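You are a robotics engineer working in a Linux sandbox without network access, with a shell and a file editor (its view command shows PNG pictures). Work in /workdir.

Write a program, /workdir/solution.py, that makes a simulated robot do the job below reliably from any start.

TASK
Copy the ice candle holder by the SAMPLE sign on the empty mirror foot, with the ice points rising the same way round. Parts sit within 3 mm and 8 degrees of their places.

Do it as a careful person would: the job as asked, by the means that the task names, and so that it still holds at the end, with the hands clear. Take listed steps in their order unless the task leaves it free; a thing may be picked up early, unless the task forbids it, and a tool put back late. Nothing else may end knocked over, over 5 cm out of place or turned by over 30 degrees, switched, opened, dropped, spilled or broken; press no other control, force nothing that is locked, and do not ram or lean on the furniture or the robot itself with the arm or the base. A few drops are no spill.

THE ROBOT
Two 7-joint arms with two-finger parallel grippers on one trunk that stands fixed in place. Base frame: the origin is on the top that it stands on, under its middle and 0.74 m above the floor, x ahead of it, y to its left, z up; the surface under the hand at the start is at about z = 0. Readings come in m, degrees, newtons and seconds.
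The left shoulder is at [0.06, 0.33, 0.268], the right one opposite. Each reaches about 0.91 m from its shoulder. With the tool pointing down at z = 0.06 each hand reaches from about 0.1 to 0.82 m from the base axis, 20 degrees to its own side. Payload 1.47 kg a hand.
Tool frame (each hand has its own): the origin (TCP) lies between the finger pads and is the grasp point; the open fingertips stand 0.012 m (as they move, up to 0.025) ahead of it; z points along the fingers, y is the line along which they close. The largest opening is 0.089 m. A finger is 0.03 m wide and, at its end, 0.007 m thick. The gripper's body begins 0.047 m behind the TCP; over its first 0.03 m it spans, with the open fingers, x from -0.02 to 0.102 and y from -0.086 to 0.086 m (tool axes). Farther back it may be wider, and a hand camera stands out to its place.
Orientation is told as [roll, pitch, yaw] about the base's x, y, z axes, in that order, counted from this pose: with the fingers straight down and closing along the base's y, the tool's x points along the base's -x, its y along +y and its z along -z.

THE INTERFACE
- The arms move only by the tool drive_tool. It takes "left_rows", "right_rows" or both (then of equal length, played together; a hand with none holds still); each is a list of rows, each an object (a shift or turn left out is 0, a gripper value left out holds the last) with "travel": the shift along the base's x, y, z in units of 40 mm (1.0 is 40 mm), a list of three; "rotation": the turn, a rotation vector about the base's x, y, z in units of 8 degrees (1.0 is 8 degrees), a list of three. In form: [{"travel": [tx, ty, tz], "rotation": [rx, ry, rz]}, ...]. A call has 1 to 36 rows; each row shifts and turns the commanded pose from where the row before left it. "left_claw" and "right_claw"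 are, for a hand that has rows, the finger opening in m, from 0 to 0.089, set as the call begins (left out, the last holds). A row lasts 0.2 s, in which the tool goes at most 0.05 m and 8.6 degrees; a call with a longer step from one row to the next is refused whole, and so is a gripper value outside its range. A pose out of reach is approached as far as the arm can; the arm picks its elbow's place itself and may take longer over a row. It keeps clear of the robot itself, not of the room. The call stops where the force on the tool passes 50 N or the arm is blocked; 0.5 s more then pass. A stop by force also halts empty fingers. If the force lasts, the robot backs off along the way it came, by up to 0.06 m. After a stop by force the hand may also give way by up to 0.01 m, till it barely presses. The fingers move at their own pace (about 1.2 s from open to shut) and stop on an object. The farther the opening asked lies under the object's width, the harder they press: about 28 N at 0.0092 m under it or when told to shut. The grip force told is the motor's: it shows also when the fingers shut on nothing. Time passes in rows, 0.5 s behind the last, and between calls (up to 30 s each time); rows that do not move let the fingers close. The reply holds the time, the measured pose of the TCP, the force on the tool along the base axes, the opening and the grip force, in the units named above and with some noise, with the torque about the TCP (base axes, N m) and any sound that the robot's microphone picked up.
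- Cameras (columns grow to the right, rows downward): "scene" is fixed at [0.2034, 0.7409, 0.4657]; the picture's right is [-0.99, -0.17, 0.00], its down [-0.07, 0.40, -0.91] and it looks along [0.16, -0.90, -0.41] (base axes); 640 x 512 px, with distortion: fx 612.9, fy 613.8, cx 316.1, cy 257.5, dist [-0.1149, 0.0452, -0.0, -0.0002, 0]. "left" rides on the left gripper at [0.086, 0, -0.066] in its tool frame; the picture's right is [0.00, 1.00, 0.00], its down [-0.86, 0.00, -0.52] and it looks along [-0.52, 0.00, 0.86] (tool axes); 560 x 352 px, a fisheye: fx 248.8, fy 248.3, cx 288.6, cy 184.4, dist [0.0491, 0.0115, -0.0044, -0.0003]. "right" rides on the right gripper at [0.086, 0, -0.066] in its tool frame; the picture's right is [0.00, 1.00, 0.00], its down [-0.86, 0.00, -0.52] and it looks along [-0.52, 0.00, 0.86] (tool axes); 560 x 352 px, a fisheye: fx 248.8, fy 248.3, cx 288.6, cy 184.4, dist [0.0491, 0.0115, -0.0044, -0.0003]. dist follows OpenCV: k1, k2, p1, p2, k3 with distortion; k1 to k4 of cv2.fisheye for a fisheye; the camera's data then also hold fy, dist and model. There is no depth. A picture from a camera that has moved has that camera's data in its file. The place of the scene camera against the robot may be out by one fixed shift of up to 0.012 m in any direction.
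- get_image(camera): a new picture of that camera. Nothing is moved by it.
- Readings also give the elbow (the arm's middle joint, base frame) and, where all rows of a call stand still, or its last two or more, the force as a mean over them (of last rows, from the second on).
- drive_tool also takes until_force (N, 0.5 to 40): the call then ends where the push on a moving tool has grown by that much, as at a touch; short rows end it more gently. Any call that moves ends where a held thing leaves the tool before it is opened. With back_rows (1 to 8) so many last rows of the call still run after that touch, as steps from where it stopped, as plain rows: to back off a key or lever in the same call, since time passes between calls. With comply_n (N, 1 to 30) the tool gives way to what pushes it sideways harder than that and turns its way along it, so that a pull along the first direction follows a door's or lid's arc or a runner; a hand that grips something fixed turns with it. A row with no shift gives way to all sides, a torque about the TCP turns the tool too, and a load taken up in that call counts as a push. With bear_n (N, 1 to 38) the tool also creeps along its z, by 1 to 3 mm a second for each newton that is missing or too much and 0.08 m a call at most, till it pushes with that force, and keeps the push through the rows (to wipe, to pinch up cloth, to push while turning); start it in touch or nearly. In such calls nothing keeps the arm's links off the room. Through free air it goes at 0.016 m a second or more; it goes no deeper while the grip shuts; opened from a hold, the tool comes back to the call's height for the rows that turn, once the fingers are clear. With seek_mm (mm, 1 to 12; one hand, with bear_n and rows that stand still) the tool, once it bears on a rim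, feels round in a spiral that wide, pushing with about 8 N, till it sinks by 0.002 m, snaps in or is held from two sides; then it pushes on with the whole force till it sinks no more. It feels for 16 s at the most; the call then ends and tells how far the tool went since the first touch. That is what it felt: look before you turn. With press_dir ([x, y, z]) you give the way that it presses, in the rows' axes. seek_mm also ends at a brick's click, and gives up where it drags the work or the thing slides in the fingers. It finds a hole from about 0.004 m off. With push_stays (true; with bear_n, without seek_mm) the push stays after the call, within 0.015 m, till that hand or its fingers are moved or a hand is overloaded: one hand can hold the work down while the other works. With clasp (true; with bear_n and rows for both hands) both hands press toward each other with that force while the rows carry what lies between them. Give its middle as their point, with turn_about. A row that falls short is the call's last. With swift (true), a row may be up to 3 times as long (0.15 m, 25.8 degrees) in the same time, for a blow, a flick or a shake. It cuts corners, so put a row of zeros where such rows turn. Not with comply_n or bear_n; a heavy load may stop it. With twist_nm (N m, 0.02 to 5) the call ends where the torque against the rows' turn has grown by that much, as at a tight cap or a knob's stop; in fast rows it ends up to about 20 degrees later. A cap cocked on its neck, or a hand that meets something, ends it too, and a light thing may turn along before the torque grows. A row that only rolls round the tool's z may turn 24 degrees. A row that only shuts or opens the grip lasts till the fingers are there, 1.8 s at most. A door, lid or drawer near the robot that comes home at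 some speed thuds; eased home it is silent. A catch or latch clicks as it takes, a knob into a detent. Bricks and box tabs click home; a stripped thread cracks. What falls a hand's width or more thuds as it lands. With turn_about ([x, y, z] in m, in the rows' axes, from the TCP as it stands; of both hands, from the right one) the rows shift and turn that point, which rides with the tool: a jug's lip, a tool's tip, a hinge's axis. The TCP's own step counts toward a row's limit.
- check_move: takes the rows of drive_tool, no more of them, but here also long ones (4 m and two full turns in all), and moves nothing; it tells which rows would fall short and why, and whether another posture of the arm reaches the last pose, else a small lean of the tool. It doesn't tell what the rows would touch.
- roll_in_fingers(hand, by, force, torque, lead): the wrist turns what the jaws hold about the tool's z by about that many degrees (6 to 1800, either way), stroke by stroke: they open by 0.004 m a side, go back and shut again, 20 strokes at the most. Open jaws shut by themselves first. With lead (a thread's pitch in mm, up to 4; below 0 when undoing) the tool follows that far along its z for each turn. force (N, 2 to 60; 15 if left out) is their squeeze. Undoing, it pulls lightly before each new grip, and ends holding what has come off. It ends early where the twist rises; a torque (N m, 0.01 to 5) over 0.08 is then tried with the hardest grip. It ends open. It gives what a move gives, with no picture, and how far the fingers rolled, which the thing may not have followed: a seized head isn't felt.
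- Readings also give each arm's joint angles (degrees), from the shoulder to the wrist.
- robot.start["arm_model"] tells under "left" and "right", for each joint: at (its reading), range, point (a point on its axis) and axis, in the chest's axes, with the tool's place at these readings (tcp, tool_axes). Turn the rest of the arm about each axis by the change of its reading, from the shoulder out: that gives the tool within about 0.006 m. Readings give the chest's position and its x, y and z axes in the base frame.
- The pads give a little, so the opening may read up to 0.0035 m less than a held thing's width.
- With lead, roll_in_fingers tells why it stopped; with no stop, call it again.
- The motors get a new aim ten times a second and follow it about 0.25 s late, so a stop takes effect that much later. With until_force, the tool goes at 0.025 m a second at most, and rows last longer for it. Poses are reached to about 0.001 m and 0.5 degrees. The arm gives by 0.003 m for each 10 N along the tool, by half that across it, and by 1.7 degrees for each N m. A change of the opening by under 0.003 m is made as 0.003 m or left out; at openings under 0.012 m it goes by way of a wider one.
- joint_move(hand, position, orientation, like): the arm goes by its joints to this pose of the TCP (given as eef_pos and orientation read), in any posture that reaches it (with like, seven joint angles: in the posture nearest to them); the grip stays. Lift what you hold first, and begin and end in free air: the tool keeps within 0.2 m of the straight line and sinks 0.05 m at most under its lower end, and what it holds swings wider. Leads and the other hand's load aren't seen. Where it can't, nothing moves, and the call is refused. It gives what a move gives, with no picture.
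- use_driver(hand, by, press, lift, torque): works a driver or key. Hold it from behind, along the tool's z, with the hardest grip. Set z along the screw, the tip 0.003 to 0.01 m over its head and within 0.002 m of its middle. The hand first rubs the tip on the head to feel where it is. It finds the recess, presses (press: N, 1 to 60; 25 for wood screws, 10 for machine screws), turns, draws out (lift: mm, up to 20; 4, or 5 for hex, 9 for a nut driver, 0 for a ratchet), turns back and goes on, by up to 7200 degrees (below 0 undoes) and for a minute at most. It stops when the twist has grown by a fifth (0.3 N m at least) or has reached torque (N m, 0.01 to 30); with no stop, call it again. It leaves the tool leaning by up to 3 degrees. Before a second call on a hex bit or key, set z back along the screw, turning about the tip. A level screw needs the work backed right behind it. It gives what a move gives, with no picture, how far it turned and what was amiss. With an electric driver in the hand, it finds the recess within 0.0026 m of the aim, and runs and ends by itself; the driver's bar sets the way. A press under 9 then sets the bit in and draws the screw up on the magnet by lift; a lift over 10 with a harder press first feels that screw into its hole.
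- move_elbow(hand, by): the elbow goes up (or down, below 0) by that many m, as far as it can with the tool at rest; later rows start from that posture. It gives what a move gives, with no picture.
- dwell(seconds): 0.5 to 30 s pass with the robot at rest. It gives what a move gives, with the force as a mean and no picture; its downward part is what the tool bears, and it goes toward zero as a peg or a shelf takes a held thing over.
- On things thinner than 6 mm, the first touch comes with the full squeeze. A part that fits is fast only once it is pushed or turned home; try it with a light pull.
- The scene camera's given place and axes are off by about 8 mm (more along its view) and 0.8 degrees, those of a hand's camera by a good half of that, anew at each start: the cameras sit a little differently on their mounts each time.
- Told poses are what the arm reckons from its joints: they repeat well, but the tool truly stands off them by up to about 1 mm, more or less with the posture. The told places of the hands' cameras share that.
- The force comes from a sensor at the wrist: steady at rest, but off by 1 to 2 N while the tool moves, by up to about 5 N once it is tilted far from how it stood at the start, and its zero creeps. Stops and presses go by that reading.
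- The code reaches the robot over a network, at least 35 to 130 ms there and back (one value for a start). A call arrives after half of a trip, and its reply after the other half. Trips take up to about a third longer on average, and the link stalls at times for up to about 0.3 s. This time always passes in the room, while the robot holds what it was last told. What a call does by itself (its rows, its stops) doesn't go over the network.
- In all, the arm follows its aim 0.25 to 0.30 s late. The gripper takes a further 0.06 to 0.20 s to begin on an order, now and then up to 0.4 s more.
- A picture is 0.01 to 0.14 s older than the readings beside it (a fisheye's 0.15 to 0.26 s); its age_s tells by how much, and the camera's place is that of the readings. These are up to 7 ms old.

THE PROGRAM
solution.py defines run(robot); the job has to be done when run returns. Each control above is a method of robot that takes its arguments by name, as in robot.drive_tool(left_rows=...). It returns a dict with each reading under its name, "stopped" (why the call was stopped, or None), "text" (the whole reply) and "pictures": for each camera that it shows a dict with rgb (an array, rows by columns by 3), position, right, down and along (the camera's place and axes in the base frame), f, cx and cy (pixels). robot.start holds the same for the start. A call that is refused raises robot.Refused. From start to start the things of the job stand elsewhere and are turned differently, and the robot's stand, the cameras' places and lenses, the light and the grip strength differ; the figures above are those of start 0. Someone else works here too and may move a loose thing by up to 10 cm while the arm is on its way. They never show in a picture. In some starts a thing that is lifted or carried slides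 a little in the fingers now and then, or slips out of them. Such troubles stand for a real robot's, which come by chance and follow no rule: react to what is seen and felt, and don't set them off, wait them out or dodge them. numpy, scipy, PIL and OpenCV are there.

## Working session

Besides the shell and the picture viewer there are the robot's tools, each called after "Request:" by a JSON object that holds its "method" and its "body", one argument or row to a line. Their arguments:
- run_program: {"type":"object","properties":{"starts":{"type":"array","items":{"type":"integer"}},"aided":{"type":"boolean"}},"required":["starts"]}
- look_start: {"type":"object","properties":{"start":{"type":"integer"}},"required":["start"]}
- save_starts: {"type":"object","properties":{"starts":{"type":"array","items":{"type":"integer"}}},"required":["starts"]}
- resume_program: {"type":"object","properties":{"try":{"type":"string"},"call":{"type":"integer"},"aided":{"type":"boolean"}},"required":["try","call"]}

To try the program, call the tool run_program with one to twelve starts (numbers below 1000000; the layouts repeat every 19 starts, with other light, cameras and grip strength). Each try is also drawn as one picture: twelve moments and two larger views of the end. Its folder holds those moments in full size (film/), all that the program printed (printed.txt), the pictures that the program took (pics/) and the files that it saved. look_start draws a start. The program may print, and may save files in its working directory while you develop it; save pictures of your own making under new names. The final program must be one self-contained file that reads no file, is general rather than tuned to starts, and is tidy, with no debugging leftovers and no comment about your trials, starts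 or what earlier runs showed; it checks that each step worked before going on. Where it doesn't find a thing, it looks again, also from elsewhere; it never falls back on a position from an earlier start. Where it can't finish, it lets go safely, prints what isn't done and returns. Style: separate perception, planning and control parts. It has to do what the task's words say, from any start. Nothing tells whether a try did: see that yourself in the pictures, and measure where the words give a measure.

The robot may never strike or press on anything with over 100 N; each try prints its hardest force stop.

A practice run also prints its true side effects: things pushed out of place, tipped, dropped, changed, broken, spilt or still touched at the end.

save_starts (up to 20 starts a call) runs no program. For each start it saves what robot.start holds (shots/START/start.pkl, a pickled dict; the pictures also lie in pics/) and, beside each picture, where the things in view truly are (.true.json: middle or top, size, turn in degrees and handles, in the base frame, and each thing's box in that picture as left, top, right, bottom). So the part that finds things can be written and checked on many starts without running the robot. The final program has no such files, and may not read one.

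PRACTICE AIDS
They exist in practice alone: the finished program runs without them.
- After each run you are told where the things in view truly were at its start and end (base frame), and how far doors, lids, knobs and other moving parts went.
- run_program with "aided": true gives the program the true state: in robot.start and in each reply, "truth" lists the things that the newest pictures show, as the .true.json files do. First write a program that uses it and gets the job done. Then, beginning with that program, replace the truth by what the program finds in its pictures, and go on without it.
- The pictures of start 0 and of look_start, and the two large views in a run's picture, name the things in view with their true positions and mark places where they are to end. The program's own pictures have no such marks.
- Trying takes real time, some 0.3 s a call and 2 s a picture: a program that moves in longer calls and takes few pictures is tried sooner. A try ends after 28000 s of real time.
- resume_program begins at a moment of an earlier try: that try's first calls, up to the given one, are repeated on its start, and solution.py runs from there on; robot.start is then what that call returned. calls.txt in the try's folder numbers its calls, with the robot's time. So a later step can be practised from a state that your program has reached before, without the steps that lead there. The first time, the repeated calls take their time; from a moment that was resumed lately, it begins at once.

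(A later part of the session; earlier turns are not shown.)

```bash
cd /workdir && sed -n 420,730p src/20_perception.py
```

```text
def resting_poses(thing):
    """The ways in which a thing can rest: on its bottom, on its side (level, if its thin end is propped) or its top."""
    tilts = np.unique(np.round([lying_tilt(thing.shape), np.pi / 2], 3))
    turns = [np.eye(3)] + [turn(yaw * Z) @ turn(tilt * Y) for yaw, tilt in product(np.arange(24) * 15 * DEG, tilts)]
    if not thing.is_point:
        turns.append(turn(np.pi * Y))
    return [on_ground(thing.shape, rotation) for rotation in turns]


def guess_poses(hull, thing, places, count=7):
    """The resting poses over the given places at which a thing fills the carved room best."""
    shape, random = thing.shape, np.random.default_rng(0)
    reach = shape.radius + 0.012
    cloud = random.uniform([-reach, -reach, -0.012], [reach, reach, shape.length + 0.012], (4000, 3))
    depth = shape.depth(cloud, filled=True)
    inner, shell = cloud[depth > 0.001][:80], cloud[(depth < -0.004) & (depth > -0.011)][:120]
    guesses = []
    for pose in resting_poses(thing):
        around = to_world(pose, shell)
        inside, around = places[:, None] + to_world(pose, inner), places[:, None] + around[around[:, 2] > 0.002]
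        if thing.colour == "purple":
            score = hull.read("solid", inside).mean(1) - hull.read("solid", around).mean(1)
            score *= ramp(hull.read("purple", inside).mean(1), 0.03, 0.15)
        else:
            score = (hull.read(thing.colour, inside) ** 2).mean(1) - (hull.read(thing.colour, around) ** 2).mean(1)
        guesses += [(score[i], shifted(pose, places[i])) for i in np.argsort(-score)[:40] if score[i] > 0.15]
    chosen = []
    for _, pose in sorted(guesses, key=lambda guess: -guess[0]):
        if all(np.linalg.norm(to_world(pose, shape.centre) - to_world(other, shape.centre)) > 0.02
               or pose[:3, 2] @ other[:3, 2] < 0.3 for other in chosen):
            chosen.append(pose)
            if len(chosen) == count:
                break
    return chosen


STANDING = np.array([0.003, 0.003, 0, 0, 0, 0.3])
ANY_WAY = np.array([0.002, 0.002, 0.003, 0.08, 0.08, 0.1])
LEAST_MERIT = 0.65
SURE_MERIT = 3.0


def stands(pose, within=4 * DEG):
    """Whether a body stands on either end."""
    return abs(pose[2, 2]) > np.cos(within)


def fit_resting(thing, pose, views, screens=()):
    """Fit a resting part by its edges; one that stands keeps its height and stays upright."""
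    frame = pose_of(to_world(pose, thing.shape.centre), pose[:3, :3])
    leeway = (0.002, 0.002, 0.0002, 0, 0, 0.2) if stands(pose) else (0.002, 0.002, 0.002, 0.05, 0.05, 0.1)
    return fit_edges(thing.shape, pose, views, leeway, frame, screens)


def right_end_up(light, pose, views):
    """A tea light's pose, turned end for end if need be: its bottom is purple and its top is not."""
    def purple_bottom(each):
        face = to_world(each, circle(LIGHT_RADIUS / 2, 0, 8))
        return sum(max(unit(each[:3, 3] - view.eye) @ each[:3, 2], 0)
                   * view.sees(face) @ (sample(view.masks["purple"], view.project(face)) - 0.5) for view in views)

    return max(pose, pose @ light.shape.flip, key=purple_bottom)


def settle_guess(thing, guess, views):
    """The merit of a rough pose, and the thing in it once refined; upright unless a lean fits better."""
    views = nearest_views(views, to_world(guess, thing.shape.centre), 7)
    pose, score = climb(thing, guess, views, STANDING if stands(guess) else ANY_WAY)
    if stands(guess):
        leaning, leaning_score = climb(thing, pose, views, ANY_WAY * [1, 1, 1, 2, 2, 1])
        if leaning_score > score + 0.12 and not stands(leaning, 8 * DEG):
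            pose, score = leaning, leaning_score
    if thing.colour == "purple":
        pose = right_end_up(thing, pose, views)
    fit = fit_resting(thing, pose, views)
    note("option", replace(thing, pose=fit.pose), score, fit.agreement)
    return score + fit.agreement, replace(thing, pose=fit.pose)


def overlap(thing, other):
    """Whether the axis of one thing runs through the other."""
    if thing.pose is None or other.pose is None or flat_distance(thing.centre, other.centre) > 0.12:
        return False
    axis = to_world(thing.pose, np.linspace(0.003, thing.shape.length - 0.003, 20)[:, None] * Z)
    return other.shape.depth(to_local(other.pose, axis)).max() > 0


def shows_none(view, points, mask):
    """Whether a view has a good sight of the points and shows something else there."""
    seen = view.sees(points)
    return seen.mean() > 0.8 and sample(mask, view.project(points[seen])).mean() < 0.25


class Scene:
    """All that is known of the things on the table."""

    def __init__(self, columns):
        self.columns = columns
        self.points = [Thing(f"{round(1000 * length)} mm {colour} ice point", point_shape(length), colour,
                             seat_depth=SOCKET_TOP - MIRROR_TOP)
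                       for length, colour in zip(POINT_LENGTHS, POINT_COLOURS)]
        cup_seat = pose_of((TUBE_TOP - PEG_LENGTH) * Z)
        self.cup = Thing("candle cup", cup_shape(), "clear", seat=cup_seat, seat_depth=PEG_LENGTH)
        self.light = Thing("tea light", light_shape(), "purple", seat=shifted(cup_seat, BOWL_FLOOR * Z),
                           seat_depth=CUP_HEIGHT - BOWL_FLOOR)
        self.parts = [*self.points, self.cup, self.light]
        self.foot = Thing("mirror foot", foot_shape(), "clear")
        self.board = self.sample = self.sign = self.stand = None
        self.racks, self.sample_parts = [], []

    @property
    def seated(self):
        return [part for part in self.parts if part.seated]

    def off_robot(self, points):
        return np.all([flat_distance(points, column) > COLUMN_RADIUS + 0.008 for column in self.columns], axis=0)

    def ground(self, points):
        """The height of the table or the board under the points."""
        return BOARD_TOP * self.board.covers(points)

    def update(self, views):
        """Find everything anew in views from all round the table."""
        self.board = calibrate(views, find_board(views))
        self.find_feet(Hull(views))
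        for view in views:
            view.discount_mirror(self.foot.pose)
        hull = Hull(views)
        self.find_blocks(hull)
        self.find_parts(hull)

    def find_feet(self, hull):
        """Find the sample and the foot to build on, and give each point its socket."""
        discs = find_discs(hull, self.off_robot(GRID[:, :, 0]))
        if self.sample is not None:
            discs.sort(key=lambda disc: -flat_distance(disc, self.sample[:3, 3]))
        centre, sample_centre = discs
        views = nearest_views(hull.views, centre, 8)
        fit = fit_foot(self.foot, upright(centre), views, any_yaw=True)
        note("survey foot", fit.agreement)
        if fit.agreement < 0.1:
            raise Trouble("the sockets of the foot are not to be made out")
        bearing, way = read_sample(hull, sample_centre, self.points)
        self.sample = upright(sample_centre, bearing)
        standing = [point for point in self.points if point.seated]
        wanted = yaw_of(self.foot.pose) if standing else bearing
        poses = np.array([fit.pose @ upright((0, 0, 0), k * SIXTH) for k in range(6)])
        merit = np.array([0.2 * (abs(wrap(yaw_of(pose) - wanted)) <= SIXTH / 2) for pose in poses])
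        merit += sum(outline_scores(point, poses @ point.seat, views) for point in standing)
        self.move_foot(poses[merit.argmax()])
        if not standing:
            for rank, point in enumerate(self.points):
                point.seat = socket_pose(way * rank)
        self.sample_parts = [Thing("sample", part.shape, part.colour, self.sample @ part.seat)
                             for part in self.parts] + [Thing("sample", self.foot.shape, "clear", self.sample)]

    def find_blocks(self, hull):
        """Find the two racks, the cup's stand and the sign."""
        cells = GRID[:, :, 0]
        to_sample = flat_distance(cells, self.sample[:3, 3])
        free = self.board.covers(cells, -0.008)
        free &= np.minimum(flat_distance(cells, self.foot.centre), to_sample) > FOOT_RADIUS + CELL
        blocks = []
        for size in (RACK_SIZE, RACK_SIZE, STAND_SIZE):
            wood = hull.share["wood"][:, :, layer(BOARD_TOP + size[2])]
            blocks.append(match_block(ramp(wood, 0.5, 0.9) * free, size))
            if blocks[-1]:
                free &= ~blocks[-1].covers(cells, CELL)
        self.racks, self.stand = [rack for rack in blocks[:2] if rack], blocks[2]
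        white = ramp(hull.share["clear"][:, :, layer(BOARD_TOP + 0.002)], 0.6, 0.95)
        self.sign = match_block(white * (free & (to_sample < 0.2)), SIGN_SIZE)

    def resting_places(self, hull, thing):
        """Spots on the ground, on a rack or on the foot over which something unexplained shows."""
        cells = GRID[:, :, 0]
        name, least = ("purple", 0.2) if thing.colour == "purple" else (thing.colour, 0.6)
        likely = (hull.share[name][:, :, :layer(0.06)] > least).sum(2) >= 2
        likely &= self.off_robot(cells) & (flat_distance(cells, self.sample[:3, 3]) > FOOT_RADIUS)
        if self.sign:
            likely &= ~self.sign.covers(cells, CELL)
        places = cells[likely]
        places[:, 2] = self.ground(places)
        places[flat_distance(places, self.foot.centre) < FOOT_RADIUS, 2] = BOARD_TOP + SOCKET_TOP
        for point in self.points:
            places[flat_distance(places, self.seat_pose(point)[:3, 3]) < 0.004, 2] = BOARD_TOP + MIRROR_TOP
        for rack in self.racks:
            places[rack.covers(places), 2] = BOARD_TOP + RACK_SIZE[2]
            for pocket in to_world(rack.pose, np.outer(RACK_POCKETS, X)):
                places[flat_distance(places, pocket) < 0.011, 2] = BOARD_TOP + RACK_FLOOR
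        if self.stand:
            places[self.stand.covers(places), 2] = BOARD_TOP + STAND_SIZE[2]
            if thing is self.cup:
                places[flat_distance(places, self.stand.pose[:3, 3]) < 0.008, 2] -= PEG_LENGTH
        return places

    def sightings(self, hull, part):
        """Where a part may be: in its seat, somewhere else or out of sight; each with its merit."""
        in_seat = replace(part, pose=self.seat_pose(part), seated=True)
        merit = self.seat_merit(part, nearest_views(hull.views, in_seat.centre, 7))
        if merit and part.seated:
            return [(SURE_MERIT, in_seat), (0, replace(part, pose=None))]
        loose = replace(part, pose=None, seated=False)
        guesses = guess_poses(hull, loose, self.resting_places(hull, part))
        fallback = (max(merit, LEAST_MERIT) + 0.3, in_seat) if merit or part.seated else (LEAST_MERIT, loose)
        return [settle_guess(loose, guess, hull.views) for guess in guesses] + [fallback]

    def find_parts(self, hull):
        """Of all sets of sightings in which no two parts overlap, take the one of most merit."""
        sets = [(0.0, [])]
        for part in self.parts:
            sightings = self.sightings(hull, part)
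            sets = [(total + merit, chosen + [seen]) for total, chosen in sets for merit, seen in sightings
                    if not any(overlap(seen, other) for other in chosen + self.sample_parts)]
            sets = sorted(sets, key=lambda each: -each[0])[:60]
        for part, seen in zip(self.parts, sets[0][1]):
            part.pose, part.seated = seen.pose, seen.seated

    def watch(self, view):
        """Make sure that the things in sight are still where they were."""
        things = [(thing.name, thing.surface[::5], view.masks["solid"])
                  for thing in (*self.parts, self.foot, self.sample_parts[-1]) if thing.pose is not None]
        things += [("rack, stand or sign", block.surface[::5], 1 - view.masks["board"]) for block in self.blocks]
        for name, points, mask in things:
            if np.linalg.norm(points[0] - view.eye) < 0.4 and shows_none(view, points, mask):
                raise Trouble(f"the {name} is no longer where it was")

    def follow_foot(self, views, load=()):
        """Refine the foot's pose from close views, if they show enough of it."""
        fit = fit_foot(self.foot, self.foot.pose, views, [*self.others(), *load])
        note("foot", (fit.pose - self.foot.pose)[:3, 3] * 1000, yaw_of(inverse(self.foot.pose) @ fit.pose) / DEG, fit.agreement, fit.pieces_seen)
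        if fit.pieces_seen < 15:
            return
        if fit.agreement < 0.2:
            raise Trouble("the mirror foot is no longer where it was")
        self.move_foot(fit.pose)

    def seat_merit(self, part, views):
        """How well views from several sides show a part in its seat; zero if they do not."""
        seat = self.seat_pose(part)
        screens = [other for other in self.seated if other is not part]
        fit = fit_edges(part.shape, seat, views, (0.001, 0.001, 0.002, 0.02, 0.02, 0.03), None, screens)
        off = to_world(fit.pose, part.shape.centre) - to_world(seat, part.shape.centre)
        merit = fit.agreement + outline_scores(part, fit.pose[None], views)[0]
        note("seated?", part, merit, off * 1000, tilt_of(fit.pose) / DEG)
        in_place = np.all(np.abs(off) < (0.003, 0.003, 0.005)) and tilt_of(fit.pose) < 8 * DEG
        return merit if in_place and merit > (0.6 if part.is_point else 0.4) else 0.0

    def seat_pose(self, part):
        return self.foot.pose @ part.seat

    def move_foot(self, pose):
        self.foot.pose = pose
        for part in self.seated:
            part.pose = self.seat_pose(part)

    @property
    def blocks(self):
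        return [block for block in (*self.racks, self.stand, self.sign) if block]

    def others(self, *without):
        return [part for part in self.parts + self.sample_parts if part not in without and part.pose is not None]

    def obstacles(self, *without):
        """Points on all surfaces above the ground, the named parts aside."""
        clouds = [thing.surface for thing in (*self.others(*without), self.foot, *self.blocks)]
        corners = self.board.top_corners
        return np.vstack(clouds + [np.linspace(a, b, 200) for a, b in zip(corners, np.roll(corners, 1, 0))])


def locate_closely(part, views, screens):
    """A resting part's pose from close views, turned about its axis as nearly as before as its shape allows."""
    pose, score = climb(part, part.pose, views, STANDING if stands(part.pose) else ANY_WAY / 2)
    starts = [pose @ upright((0, 0, 0), yaw) for yaw in (np.arange(4) * 15 * DEG if part.is_point else [0])]
    fit = max((fit_resting(part, start, views, screens) for start in starts), key=lambda fit: fit.agreement)
    note("close", score, fit.agreement, replace(part, pose=fit.pose), "up", fit.pose[2, :3])
    if score < 0.2 or fit.agreement < 0.25:
        raise Trouble(f"the {part.name} is no longer where it was")
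    if stands(fit.pose):
        fit = fit_resting(part, fit.pose, views[-1:], screens)
    spin = yaw_of(inverse(part.pose) @ fit.pose)
    return fit.pose @ upright((0, 0, 0), wrap(spin, SIXTH) * part.is_point - spin)


def fit_in_hand(shape, held, view, reaches=(2, 2)):
    """Refine a pose in the tool frame; its merit comes first and is told mostly by the edges that a slip would move."""
    frame = view.tool @ pad_frame(view.opening)
    pose = fit_edges(shape, view.tool @ held, [view], (0.0004, 0.001, 0.0004, 0.005, 0.01, 0.005), frame, (), reaches).pose
    points, found, normal, weight = sight_edges(view, shape, pose, 2, ())
    miss = ((view.project(to_world(pose, points)) - found) * normal).sum(1)
    share = 0.15 + normal[:, 1] ** 2
    return np.sum(share * ramp(weight, 0, 0.15) * np.exp(-miss ** 2)) / (share.sum() + 1), inverse(view.tool) @ pose


def locate_in_hand(part, held, view):
    """A part's pose in the tool frame; between the pads it can only slide down along them and pivot."""
    down = -view.tool[2, :3] * [1, 0, 1]
    changes = [[*(slide * down), 0, pivot, 0] for slide in np.arange(-0.002, 0.019, 0.002)
               for pivot in np.arange(-18, 19, 3) * DEG]
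    rough = [fit_in_hand(part.shape, start, view, (3,)) for start in nudged(held, changes, pad_frame(view.opening))]
    kept = fit_in_hand(part.shape, held, view)
    fits = [fit_in_hand(part.shape, start, view) for _, start in sorted(rough, key=lambda fit: -fit[0])[:8]]
    merit, now = max([kept, *fits], key=lambda fit: fit[0] + 0.12 * (fit is kept))
    note("in hand", (now - held)[:3, 3] * 1000, turn_vector(now[:3, :3] @ held[:3, :3].T) / DEG, kept[0], max(f[0] for f in fits), view.opening, replace(part, pose=view.tool @ now))
    return now
```

```bash
cd /workdir && cat src/30_planning.py
```

```text
# ======================================================================================
# Planning
# ======================================================================================

CLEAR_HEIGHT = 0.137
PAD_HALF = 0.015
RELEASE_GAP = 0.008
CAMERA_PLACE = np.array([0.086, 0, -0.066])
WORK_AREA = (0.66, 0.58)


def split_turn(tool):
    """A tool's orientation as a yaw and the lean (a rotation vector) that follows it."""
    lean = turn_between(-Z, tool[:3, 2])
    yaw = yaw_of(turn(-lean) @ tool[:3, :3] @ TOOL_DOWN)
    return yaw, turn(-yaw * Z) @ lean


def tool_pose(position, yaw, lean=(0, 0, 0)):
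    return pose_of(position, turn(yaw * Z) @ turn(lean) @ TOOL_DOWN)


class Reach:
    """Paths for one arm: round its own column, and the way round that its wrist can wind."""

    def __init__(self, shoulder, side):
        self.column, self.height, self.side = np.array([*shoulder[:2], 0]), shoulder[2], side

    def coordinates(self, tool, near=np.pi):
        """Bearing, radius, height, winding of the wrist (its range is 0 to 2 pi) and lean."""
        x, y, z = tool[:3, 3] - self.column
        yaw, lean = split_turn(tool)
        bearing = np.arctan2(y, x)
        return np.r_[bearing, np.hypot(x, y), z, near + wrap(self.side * (yaw - bearing) - near), lean]

    def tool(self, coordinates):
        bearing, radius, height, winding = coordinates[:4]
        position = self.column + [radius * np.cos(bearing), radius * np.sin(bearing), height]
        return tool_pose(position, bearing + self.side * winding, coordinates[4:])

    def path(self, start, wrist, waypoints, stride, sweep):
        """Poses through the waypoints, at most a stride and a sweep apart."""
        poses, here = [start], self.coordinates(start, wrist + np.pi)
        for waypoint in waypoints:
            there = self.coordinates(waypoint, here[3])
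            if abs(there[3] - here[3]) > 25 * DEG:
                there = self.coordinates(waypoint)
            probe = np.array([self.tool(each) for each in np.linspace(here, there, 9)])
            longest = np.linalg.norm(np.diff(probe[:, :3, 3], axis=0), axis=1).max()
            turns = Rotation.from_matrix(probe[:, :3, :3])
            count = int(8.1 * max(longest / stride, (turns[1:] * turns[:-1].inv()).magnitude().max() / sweep)) + 1
            poses += [self.tool(each) for each in np.linspace(here, there, count + 1)[1:]]
            here = there
        return poses

    def posture(self, tool):
        """With the elbow up: the wrist's place, its distance from the shoulder, its bend and its winding."""
        wrist = hub = to_world(tool, -WRIST_BACK * Z)
        for _ in range(3):
            arm = wrist - self.column - self.height * Z
            span, outward = np.linalg.norm(arm), unit((hub - self.column) * [1, 1, 0])
            cosine = (FOREARM ** 2 + span ** 2 - UPPER_ARM ** 2) / (2 * FOREARM * span)
            pitch = np.arctan2(arm[2], arm @ outward) - np.arccos(min(cosine, 1)) - FOREARM_KINK
            across = unit((np.cos(pitch) * outward + np.sin(pitch) * Z) @ tool[:3, :2])
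            wrist = hub - WRIST_OFFSET * tool[:3, :2] @ across
        bend = tool[:3, 2] @ (np.sin(pitch) * outward - np.cos(pitch) * Z)
        return wrist, span, bend, np.arctan2(across[1], across[0])

    def strain(self, tool, room):
        """A cost for poses near the ends of the arm's range, or in which it comes near the robot or the things."""
        wrist, span, bend, winding = self.posture(tool)
        if room.tree.query(wrist, distance_upper_bound=WRIST_RADIUS)[0] < WRIST_RADIUS or wrist[2] < WRIST_RADIUS:
            return np.inf
        if not in_work_area(tool):
            return np.inf
        body = np.vstack([wrist, to_world(tool, [-0.1 * Z, -WRIST_BACK * Z, CAMERA_PLACE])])
        crowding = min(flat_distance(body, column).min() for column in room.scene.columns)
        return (span + 3 * ramp(span, 0.54, 0.65) + 3 * ramp(-bend, -0.35, 0.1) + 4 * ramp(-crowding, -0.2, -0.1) ** 2
                + ramp(abs(winding), 100 * DEG, 175 * DEG) ** 2 * (2 + 4 * ramp(-span, -0.3, -0.18))
                + np.interp(-self.side * body[2, 1], (0.03, 0.12, 0.6), (0, 0.5, 8)))


def hand_corners(opening):
    picks = np.array(list(product((0, 1), repeat=3)))
    return hand_boxes(opening)[:, picks, np.arange(3)].reshape(-1, 3)


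def fingertip_corners(opening):
    return hand_corners(opening)[:16]


def in_work_area(tool, corners=hand_corners(WIDEST)):
    """Whether the whole hand is over the near part of the table, away from the walls round it."""
    return np.all(np.abs(to_world(tool, corners)[:, :2]) < WORK_AREA)


def box_distance(points, boxes):
    """The least signed distance from any of the points to any of the boxes."""
    least = np.inf
    for low, high in boxes:
        excess = np.maximum(low - points, points - high)
        outside = np.sqrt((np.maximum(excess, 0) ** 2).sum(1))
        least = min(least, np.where(outside > 0, outside, excess.max(1)).min(initial=np.inf))
    return least


class Room:
    """The free space round the things, the named parts aside."""

    AMPLE = 0.012

    def __init__(self, scene, *without):
        self.scene = scene
        self.cloud = scene.obstacles(*without)
        self.tree = cKDTree(self.cloud)

    def clearance(self, tool, opening):
        """The gap between the hand and the things (AMPLE at most); below zero if it meets the ground."""
        boxes, corners = hand_boxes(opening), to_world(tool, hand_corners(opening))
        above = corners[:, 2] - self.scene.ground(corners)
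        if above.min() < 0.001 or above[8 * FINGER_BOXES:].min() < 0.008:
            return -1.0
        if not self.scene.off_robot(corners[corners[:, 2] < 0.1]).all():
            return -1.0
        points = to_local(tool, self.cloud[self.cloud[:, 2] > corners[:, 2].min() - self.AMPLE])
        low, high = boxes.min((0, 1)) - self.AMPLE, boxes.max((0, 1)) + self.AMPLE
        points = points[np.all((points > low) & (points < high), axis=1)]
        fingers = box_distance(points[np.abs(points[:, 0]) < 0.03], boxes[:FINGER_BOXES])
        body = box_distance(points[points[:, 2] < -0.03], boxes[FINGER_BOXES:])
        return min(fingers, body - 0.004, self.AMPLE)

    def free_spots(self, near, count=4):
        """Level places with room round them, to set a part down on that comes from near by."""
        spots = GRID[::3, ::3, 0].reshape(-1, 3).copy()
        spots = spots[(spots[:, 0] > 0.24) & (spots[:, 0] < 0.54) & (np.abs(spots[:, 1]) < 0.32)]
        board = self.scene.board
        spots = spots[(board.covers(spots, -0.03) | ~board.covers(spots, 0.04)) & (flat_distance(spots, near) > 0.04)]
        spots[:, 2] = self.scene.ground(spots)
        room = cKDTree(self.cloud[self.cloud[:, 2] > BOARD_TOP + 0.001, :2]).query(spots[:, :2])[0]
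        merit = np.minimum(room, 0.06) + 0.015 * board.covers(spots) - 0.04 * flat_distance(spots, near)
        merit[room < 0.03] = -np.inf
        for column in self.scene.columns:
            merit[flat_distance(spots, column) < 0.25] = -np.inf
        chosen = []
        while len(chosen) < count and np.isfinite(merit.max()):
            chosen.append(spots[merit.argmax()])
            merit[flat_distance(spots, chosen[-1]) < 0.08] = -np.inf
        return chosen


def tightness(clearance):
    return 4 * (1 - clearance / Room.AMPLE) ** 3


def raised(tool, opening, load=None):
    """The pose straight above this one in which the hand and its load clear everything."""
    points = hand_corners(opening) if load is None else np.vstack([hand_corners(opening), load])
    return shifted(tool, max(CLEAR_HEIGHT - to_world(tool, points)[:, 2].min(), 0) * Z)


def survey_poses(side, attempt):
    """Tool poses from which one hand's camera sees its half of the table; others at each attempt."""
    lookouts = ((0.22, 0.12, 10), (0.20, 0.03, 80), (0.38, 0.0, 90), (0.34, 0.25, 110),
                (0.32, 0.14, 180), (0.52, 0.14, 190), (0.38, 0.37, 240))
    shift = np.array([0.015, 0.02, -0.012]) * (attempt % 3)
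    return [tool_pose(([x, y, 0.3] + shift) * [1, side, 1], side * (yaw + 8 * (attempt % 4)) * DEG, 15 * DEG * Y)
            @ pose_of(-CAMERA_PLACE) for x, y, yaw in lookouts]


def inspection_poses(centre, reach):
    """Tool poses from which the camera sees the holder from three sides."""
    bearing = reach.coordinates(pose_of(centre, TOOL_DOWN))[0]
    return [tool_pose([*centre[:2], 0.165], bearing + winding * DEG) @ pose_of(0.02 * X) for winding in (60, 180, 300)]


def side_views(point, tool):
    """Tool poses near this one from which the camera sees a point from another direction."""
    level = tool_pose(point * [1, 1, 0], split_turn(tool)[0])
    poses = sorted((level @ pose_of([-0.04, sideways, 0]) for sideways in (0.06, -0.06)), key=lambda p: abs(p[1, 3]))
    poses += [tool @ pose_of([0, sideways, -0.1]) for sideways in (0.05, -0.05, 0)]
    return [raised(pose, WIDEST) for pose in poses]


def showing_poses(room, reach, tool, load):
    """Poses level with this one, best first, in which the camera sees the load before bare ground."""
    rays = unit(load[::5] - CAMERA_PLACE) @ tool[:3, :3].T

    def cost(pose):
        behind = cKDTree(unit(room.cloud[::3] - to_world(pose, CAMERA_PLACE)))
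        clutter = np.mean(behind.query(rays, distance_upper_bound=0.07)[0] < 0.07)
        over_sample = flat_distance(pose[:3, 3], room.scene.sample[:3, 3]) < 0.1
        return 3 * clutter + over_sample + 2 * flat_distance(pose[:3, 3], tool[:3, 3]) + 0.5 * reach.strain(pose, room)

    poses = [shifted(tool, (x, y, 0)) for x, y in product(np.arange(-5, 6) * 0.03, repeat=2)]
    costs = np.array([cost(pose) for pose in poses])
    return [poses[i] for i in np.argsort(costs)[:12:3] if np.isfinite(costs[i])]


def is_upright(part):
    return tilt_of(part.pose) < 40 * DEG


def is_lying(part):
    return 40 * DEG <= tilt_of(part.pose) < 150 * DEG


@dataclass
class Grasp:
    """The tool's pose in the part's frame, the width held and the opening before."""
    pose: np.ndarray
    width: float
    opening: float
    cost: float

    @property
    def lowest(self):
        """How near the fingers come to the plane of the part's bottom."""
        return to_world(self.pose, fingertip_corners(self.width))[:, 2].min()


def held_length(shape, pose, width):
    """The length over which the pads touch a part."""
    heights = shape.grip_heights(0.0005)
    x, _, z = to_local(pose, heights[2 * shape.radius_at(heights) > width - 0.001, None] * Z).T
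    return 0.0005 * np.sum((np.abs(x) < PAD_HALF) & (z < finger_reach(width)) & (z > finger_reach(width) - 0.04))


def grips_from_above(part):
    """Ways to take a part that stands on either end: across its flats, the hand leaning along the pads."""
    shape, (low, high) = part.shape, part.shape.bands[0]
    width = POINT_WIDTH if part.is_point else 2 * shape.radius
    yaws = (np.arange(6) + 0.5) * SIXTH if part.is_point else np.arange(24) * 15 * DEG
    if part.is_point:
        leans, depths, slide = (0, 15, -15, 30, -30, 45, -45), (0.022, 0.017, 0.013), 0.009
    elif is_upright(part):
        leans, depths, slide = (0, 20, -20), (0.013,) if low > 0 else (0.009, 0.013), 0.009
    else:
        leans, depths, slide = (-20, -30, 35, 45, 55), (0.006, 0.008, 0.010), -0.018
    frame = pose_of() if is_upright(part) else shape.flip
    for yaw, lean, depth in product(yaws, np.array(leans) * DEG, depths):
        pose = frame @ tool_pose((high - depth) * Z, yaw, lean * Y)
        cost = abs(lean) * (2.5 if part.is_point else 8) * is_upright(part)
        yield pose @ pose_of([-slide * np.sin(lean), 0, -finger_reach(width)]), width, cost


def grips_from_the_side(part, scene):
    """Ways to take a lying part: pads level, the hand leaning along it, fingertips well below its axis."""
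    shape, axis = part.shape, part.pose[:3, 2]
    level = np.cross(Z, axis) @ part.pose[:3, :3]
    roll = np.arctan2(level[1], level[0]) - np.pi / 2
    if part.is_point:
        roll -= wrap(roll, SIXTH / 2)
    across_flats = part.is_point and abs(wrap(roll + np.pi / 2, SIXTH)) < DEG
    for yaw, lean, height in product((roll, roll + np.pi), np.arange(-180, 180, 10) * DEG, shape.grip_heights(0.005)):
        radius = shape.radius_at(height)
        width = POINT_WIDTH if across_flats else 2 * radius
        tool = part.pose @ tool_pose(height * Z, yaw, lean * Y) @ pose_of(-finger_reach(width) * Z)
        if tool[2, 2] > -0.45:
            continue
        tips = to_world(tool, fingertip_corners(width + 0.008))
        up = unit(np.cross(axis, tool[:3, 1]))
        for sink in (0.9,) if part.is_point else (0.9, 0.6, 0.35):
            floor = np.maximum(scene.ground(tips), to_world(part.pose, height * Z)[2] - sink * radius)
            lift = up / up[2] * (0.0015 - (tips[:, 2] - floor).min())
            yield inverse(part.pose) @ shifted(tool, lift), width, 2 * (0.9 - sink)


def find_grasps(part, room):
    """All grasps with which the open hand fits round the part where it is."""
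    grasps = []
    for pose, width, cost in grips_from_the_side(part, room.scene) if is_lying(part) else grips_from_above(part):
        length = held_length(part.shape, pose, width)
        if length < (0.009 if part.is_point else 0.006):
            continue
        boxes = np.vstack([hand_boxes(width + 0.006)[:PAD_BOXES], hand_boxes(width)[PAD_BOXES:]])
        if box_distance(to_local(pose, part.shape.surface), boxes) < 0.002:
            continue
        cost += 80 * max(0.02 - length, 0) + 2 * (1 + (part.pose @ pose)[2, 2])
        choices = []
        for gap, penalty in ((0.018, 0), (0.010, 0.4), (0.005, 1.2)):
            clearance = room.clearance(part.pose @ pose, width + gap)
            if clearance > 0.0005:
                choices.append(Grasp(pose, width, width + gap, cost + penalty + tightness(clearance)))
            if clearance > 0.008 or clearance < -0.007:
                break
        if choices:
            grasps.append(min(choices, key=lambda grasp: grasp.cost))
    return sorted(grasps, key=lambda grasp: grasp.cost)


def blockers(scene, part, find_ways):
    """The loose neighbours that leave fewer ways to get at a part, the worst first."""
    near = [other for other in scene.parts if other in scene.others(part) and not other.seated
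            and flat_distance(other.centre, part.centre) < 0.15]
    most = len(find_ways(part, Room(scene, part, *near)))
    left = {other: len(find_ways(part, Room(scene, part, *set(near) - {other}))) for other in near}
    return sorted((other for other in near if left[other] < most), key=left.get)


SEAT, STAND, LAY = "seat", "stand", "lay"


@dataclass
class Transfer:
    """One part taken with one grasp to its seat, or to a free spot to stand or lie there."""
    part: Thing
    hand: str
    grasp: Grasp
    origin: np.ndarray
    goal: np.ndarray
    purpose: str
    cost: float

    @property
    def load(self):
        """Points on the held part, in the tool frame."""
        return to_local(self.grasp.pose, self.part.shape.surface)

    def lifted(self, pose):
        """The tool's pose that holds the part high above this pose of it."""
        return raised(pose @ self.grasp.pose, self.grasp.width, self.load)

    def way_there(self):
        pick = self.origin @ self.grasp.pose
        return [raised(pick, WIDEST), pick]

    def way_on(self):
        return [self.lifted(self.origin), self.lifted(self.goal), self.goal @ self.grasp.pose]

    def way(self):
        return self.way_there() + self.way_on()

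    def likeness(self):
        """Keys that transfers of a part share if they begin or end in a like posture, or have the same purpose."""
        ends = [(self.hand, end, *np.rint(tool[:2, 3] / 0.1), *np.rint(3 * tool[:2, 2]), *np.rint(tool[:2, 1]))
                for end, tool in enumerate((self.origin @ self.grasp.pose, self.goal @ self.grasp.pose))]
        return [(self.part.name, key) for key in (*ends, self.purpose)]


def goals_for(scene, part, grasp, purpose, spots):
    """The poses in which a part may be let go from this grasp."""
    if purpose == SEAT:
        if grasp.lowest < part.seat_depth + (-0.003 if part is scene.light else 0.002):
            return []
        count = 6 if part.is_point else 24
        return [scene.seat_pose(part) @ upright((0, 0, 0), k * 2 * np.pi / count) for k in range(count)]
    if purpose == STAND:
        return [upright(spot, yaw) for spot in spots for yaw in np.arange(12) * 30 * DEG if grasp.lowest > 0.003]
    # A cup that stood on its rim is turned only so far that it sinks onto its peg.
    tilt = lying_tilt(part.shape) if part.is_point or tilt_of(part.pose) < 120 * DEG else 100 * DEG
    roll = np.pi / 2 - np.arctan2(grasp.pose[1, 1], grasp.pose[0, 1])
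    roll += np.pi * (turn(roll * Z)[0] @ grasp.pose[:3, 2] < 0)
    roll -= wrap(roll, SIXTH) * part.is_point
    lying = on_ground(part.shape, turn(tilt * Y) @ turn(roll * Z))
    return [upright(spot, yaw) @ lying for spot in spots for yaw in np.arange(12) * 30 * DEG]


def cost_of_raising(room, part, reaches):
    """What it will cost to take a lying part with the hand leaning over its top, so as to stand it up."""
    yaw, place = np.arctan2(part.pose[1, 2], part.pose[0, 2]), part.centre + 0.022 * Z
    tools = (tool_pose(place, yaw, 60 * DEG * Y), tool_pose(place, yaw + np.pi, -30 * DEG * Y))
    return 4 + min(10, *(2 * tightness(room.clearance(tool, 2 * part.shape.radius + 0.01)) + reach.strain(tool, room)
                         for tool in tools for reach in reaches.values()))


def key_of(values):
    return np.rint(values * 1000).astype(int).tobytes()


def plan_transfers(room, part, grasps, purpose, reaches):
    """Transfers that seat the part, stand it up or lay it elsewhere."""
    scene, spots = room.scene, room.free_spots(part.centre)
    transfers, known, later, used = [], {}, {}, 0
    for grasp in grasps:
        pick = part.pose @ grasp.pose
        at_pick = {hand: reach.strain(pick, room) for hand, reach in reaches.items()}
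        drop = max(part.seat_depth + 0.002 - grasp.lowest, 0) * (purpose == SEAT)
        before = len(transfers)
        for goal in goals_for(scene, part, grasp, purpose, spots):
            place = shifted(goal @ grasp.pose, drop * Z)
            key = key_of(place)
            if key not in known:
                clearance = room.clearance(place, grasp.width + RELEASE_GAP)
                fits = clearance > (0.0015 if purpose == SEAT else 0.005)
                known[key] = {hand: tightness(clearance) + 2 * (1 + place[2, 2]) + reach.strain(place, room)
                              for hand, reach in reaches.items() if fits}
            axis = key_of(goal[:, 2:])
            if purpose == LAY and axis not in later:
                later[axis] = cost_of_raising(room, replace(part, pose=goal), reaches)
            way = 2 * flat_distance(pick[:3, 3], place[:3, 3]) + 0.1 * (1 - pick[:3, 1] @ place[:3, 1])
            for hand, at_place in known[key].items():
                cost = grasp.cost + at_pick[hand] + at_place + way + later.get(axis, 0)
                if np.isfinite(cost):
                    transfers.append(Transfer(part, hand, grasp, part.pose, goal, purpose, cost))
        used += len(transfers) > before
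        if used == 90:
            break
    return transfers


@dataclass
class Push:
    """The shut fingers set down beside a lying part, and the shift by which they then push it."""
    part: Thing
    start: np.ndarray
    shift: np.ndarray
    cost: float
    hand: str = None

    def way(self):
        return [raised(self.start, 0), self.start, shifted(self.start, self.shift)]

    def likeness(self):
        return [(self.part.name, self.hand, *np.rint(self.start[:2, 1])), (self.part.name, *np.rint(unit(self.shift)))]


def find_pushes(part, room):
    """Pushes that take a lying part away from the things that keep the fingers from it."""
    if not is_lying(part):
        return []
    shape, surface = part.shape, part.surface
    waist = to_world(part.pose, np.mean(shape.bands[0]) * Z)
    near = room.cloud[flat_distance(room.cloud, part.centre) < 0.12]

    def cost_of(shift):
        passed = to_local(part.pose, near - np.linspace(0.1, 1, 10)[:, None, None] * shift)
        to_robot = min(flat_distance(waist + shift, column) for column in room.scene.columns)
        return (500 * shape.depth(passed, filled=True).max(initial=-0.002) + 20 * np.linalg.norm(shift)
                - 150 * min(room.tree.query(waist + shift)[0], shape.radius + 0.025) - 50 * min(to_robot, 0.25))

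    shifts = np.vstack([circle(length, 0, 24) for length in (0.02, 0.035, 0.05)])
    costs, pushes = np.array([cost_of(shift) for shift in shifts]), []
    for i, quarter, lean, depth in product(np.argsort(costs)[:30], range(4), (0, 25 * DEG), (0.3, 0.7, 1.2)):
        way, level = unit(shifts[i]), surface[:, 2].max() - depth * shape.radius
        heading = upright([*waist[:2], level], np.arctan2(way[1], way[0]))
        start = heading @ pose_of(rotation=turn(lean * Y)) @ tool_pose(finger_reach(0) * Z, quarter * np.pi / 2)
        start = shifted(start, (level - to_world(start, fingertip_corners(0))[:, 2].min()) * Z)
        while box_distance(to_local(start, surface), hand_boxes(0)[:PAD_BOXES]) < 0.003:
            start = shifted(start, -0.002 * way)
        shift = shifts[i] + 0.004 * way
        clearance = min(room.clearance(shifted(start, share * shift), 0) for share in (0, 0.5, 1))
        if clearance > -0.0005:
            cost = costs[i] + tightness(clearance) / 2 - 2 * depth + lean + 0.3 * (quarter % 2)
            pushes.append(Push(part, start, shift, cost))
    return pushes


def plan_pushes(room, part, reaches):
    pushes = [replace(push, hand=hand, cost=push.cost + reach.strain(push.start, room))
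              for push in find_pushes(part, room) for hand, reach in reaches.items()]
    return [push for push in pushes if np.isfinite(push.cost)]


def next_try(touches, tool):
    """The sideways offset at which to try a seat next, given the offsets and heights of the misses so far.

    Distances are least sure along the camera's view, so the search begins and spreads that way; it goes on
    from the spot where the part slid deepest.
    """
    axes = turn(split_turn(tool)[0] * Z)
    spots = 0.0011 * np.array([(i + (j + 1) % 2 / 2, 0.87 * j, 0) for i, j in product(range(-5, 6), repeat=2)]) @ axes.T
    centre = 0.0005 * axes[:, 0]
    if touches:
        offsets, heights = (np.array(values) for values in zip(*touches))
        spots = spots[cKDTree(offsets).query(spots)[0] > 0.0006]
        if np.ptp(heights) > 0.0007:
            centre += 1.3 * (offsets[heights.argmin()] - centre)
    return spots[np.linalg.norm((spots - centre) @ axes * [0.7, 1, 0] - 0.0001 * X, axis=1).argmin()]


def purposes_for(scene, part):
    """What may be done with a part, in groups, the best first. A cup is not stood up on its narrow peg."""
    if is_upright(part):
        return [[SEAT], [STAND]]
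    return [[SEAT if part is scene.cup else STAND, LAY]]
```

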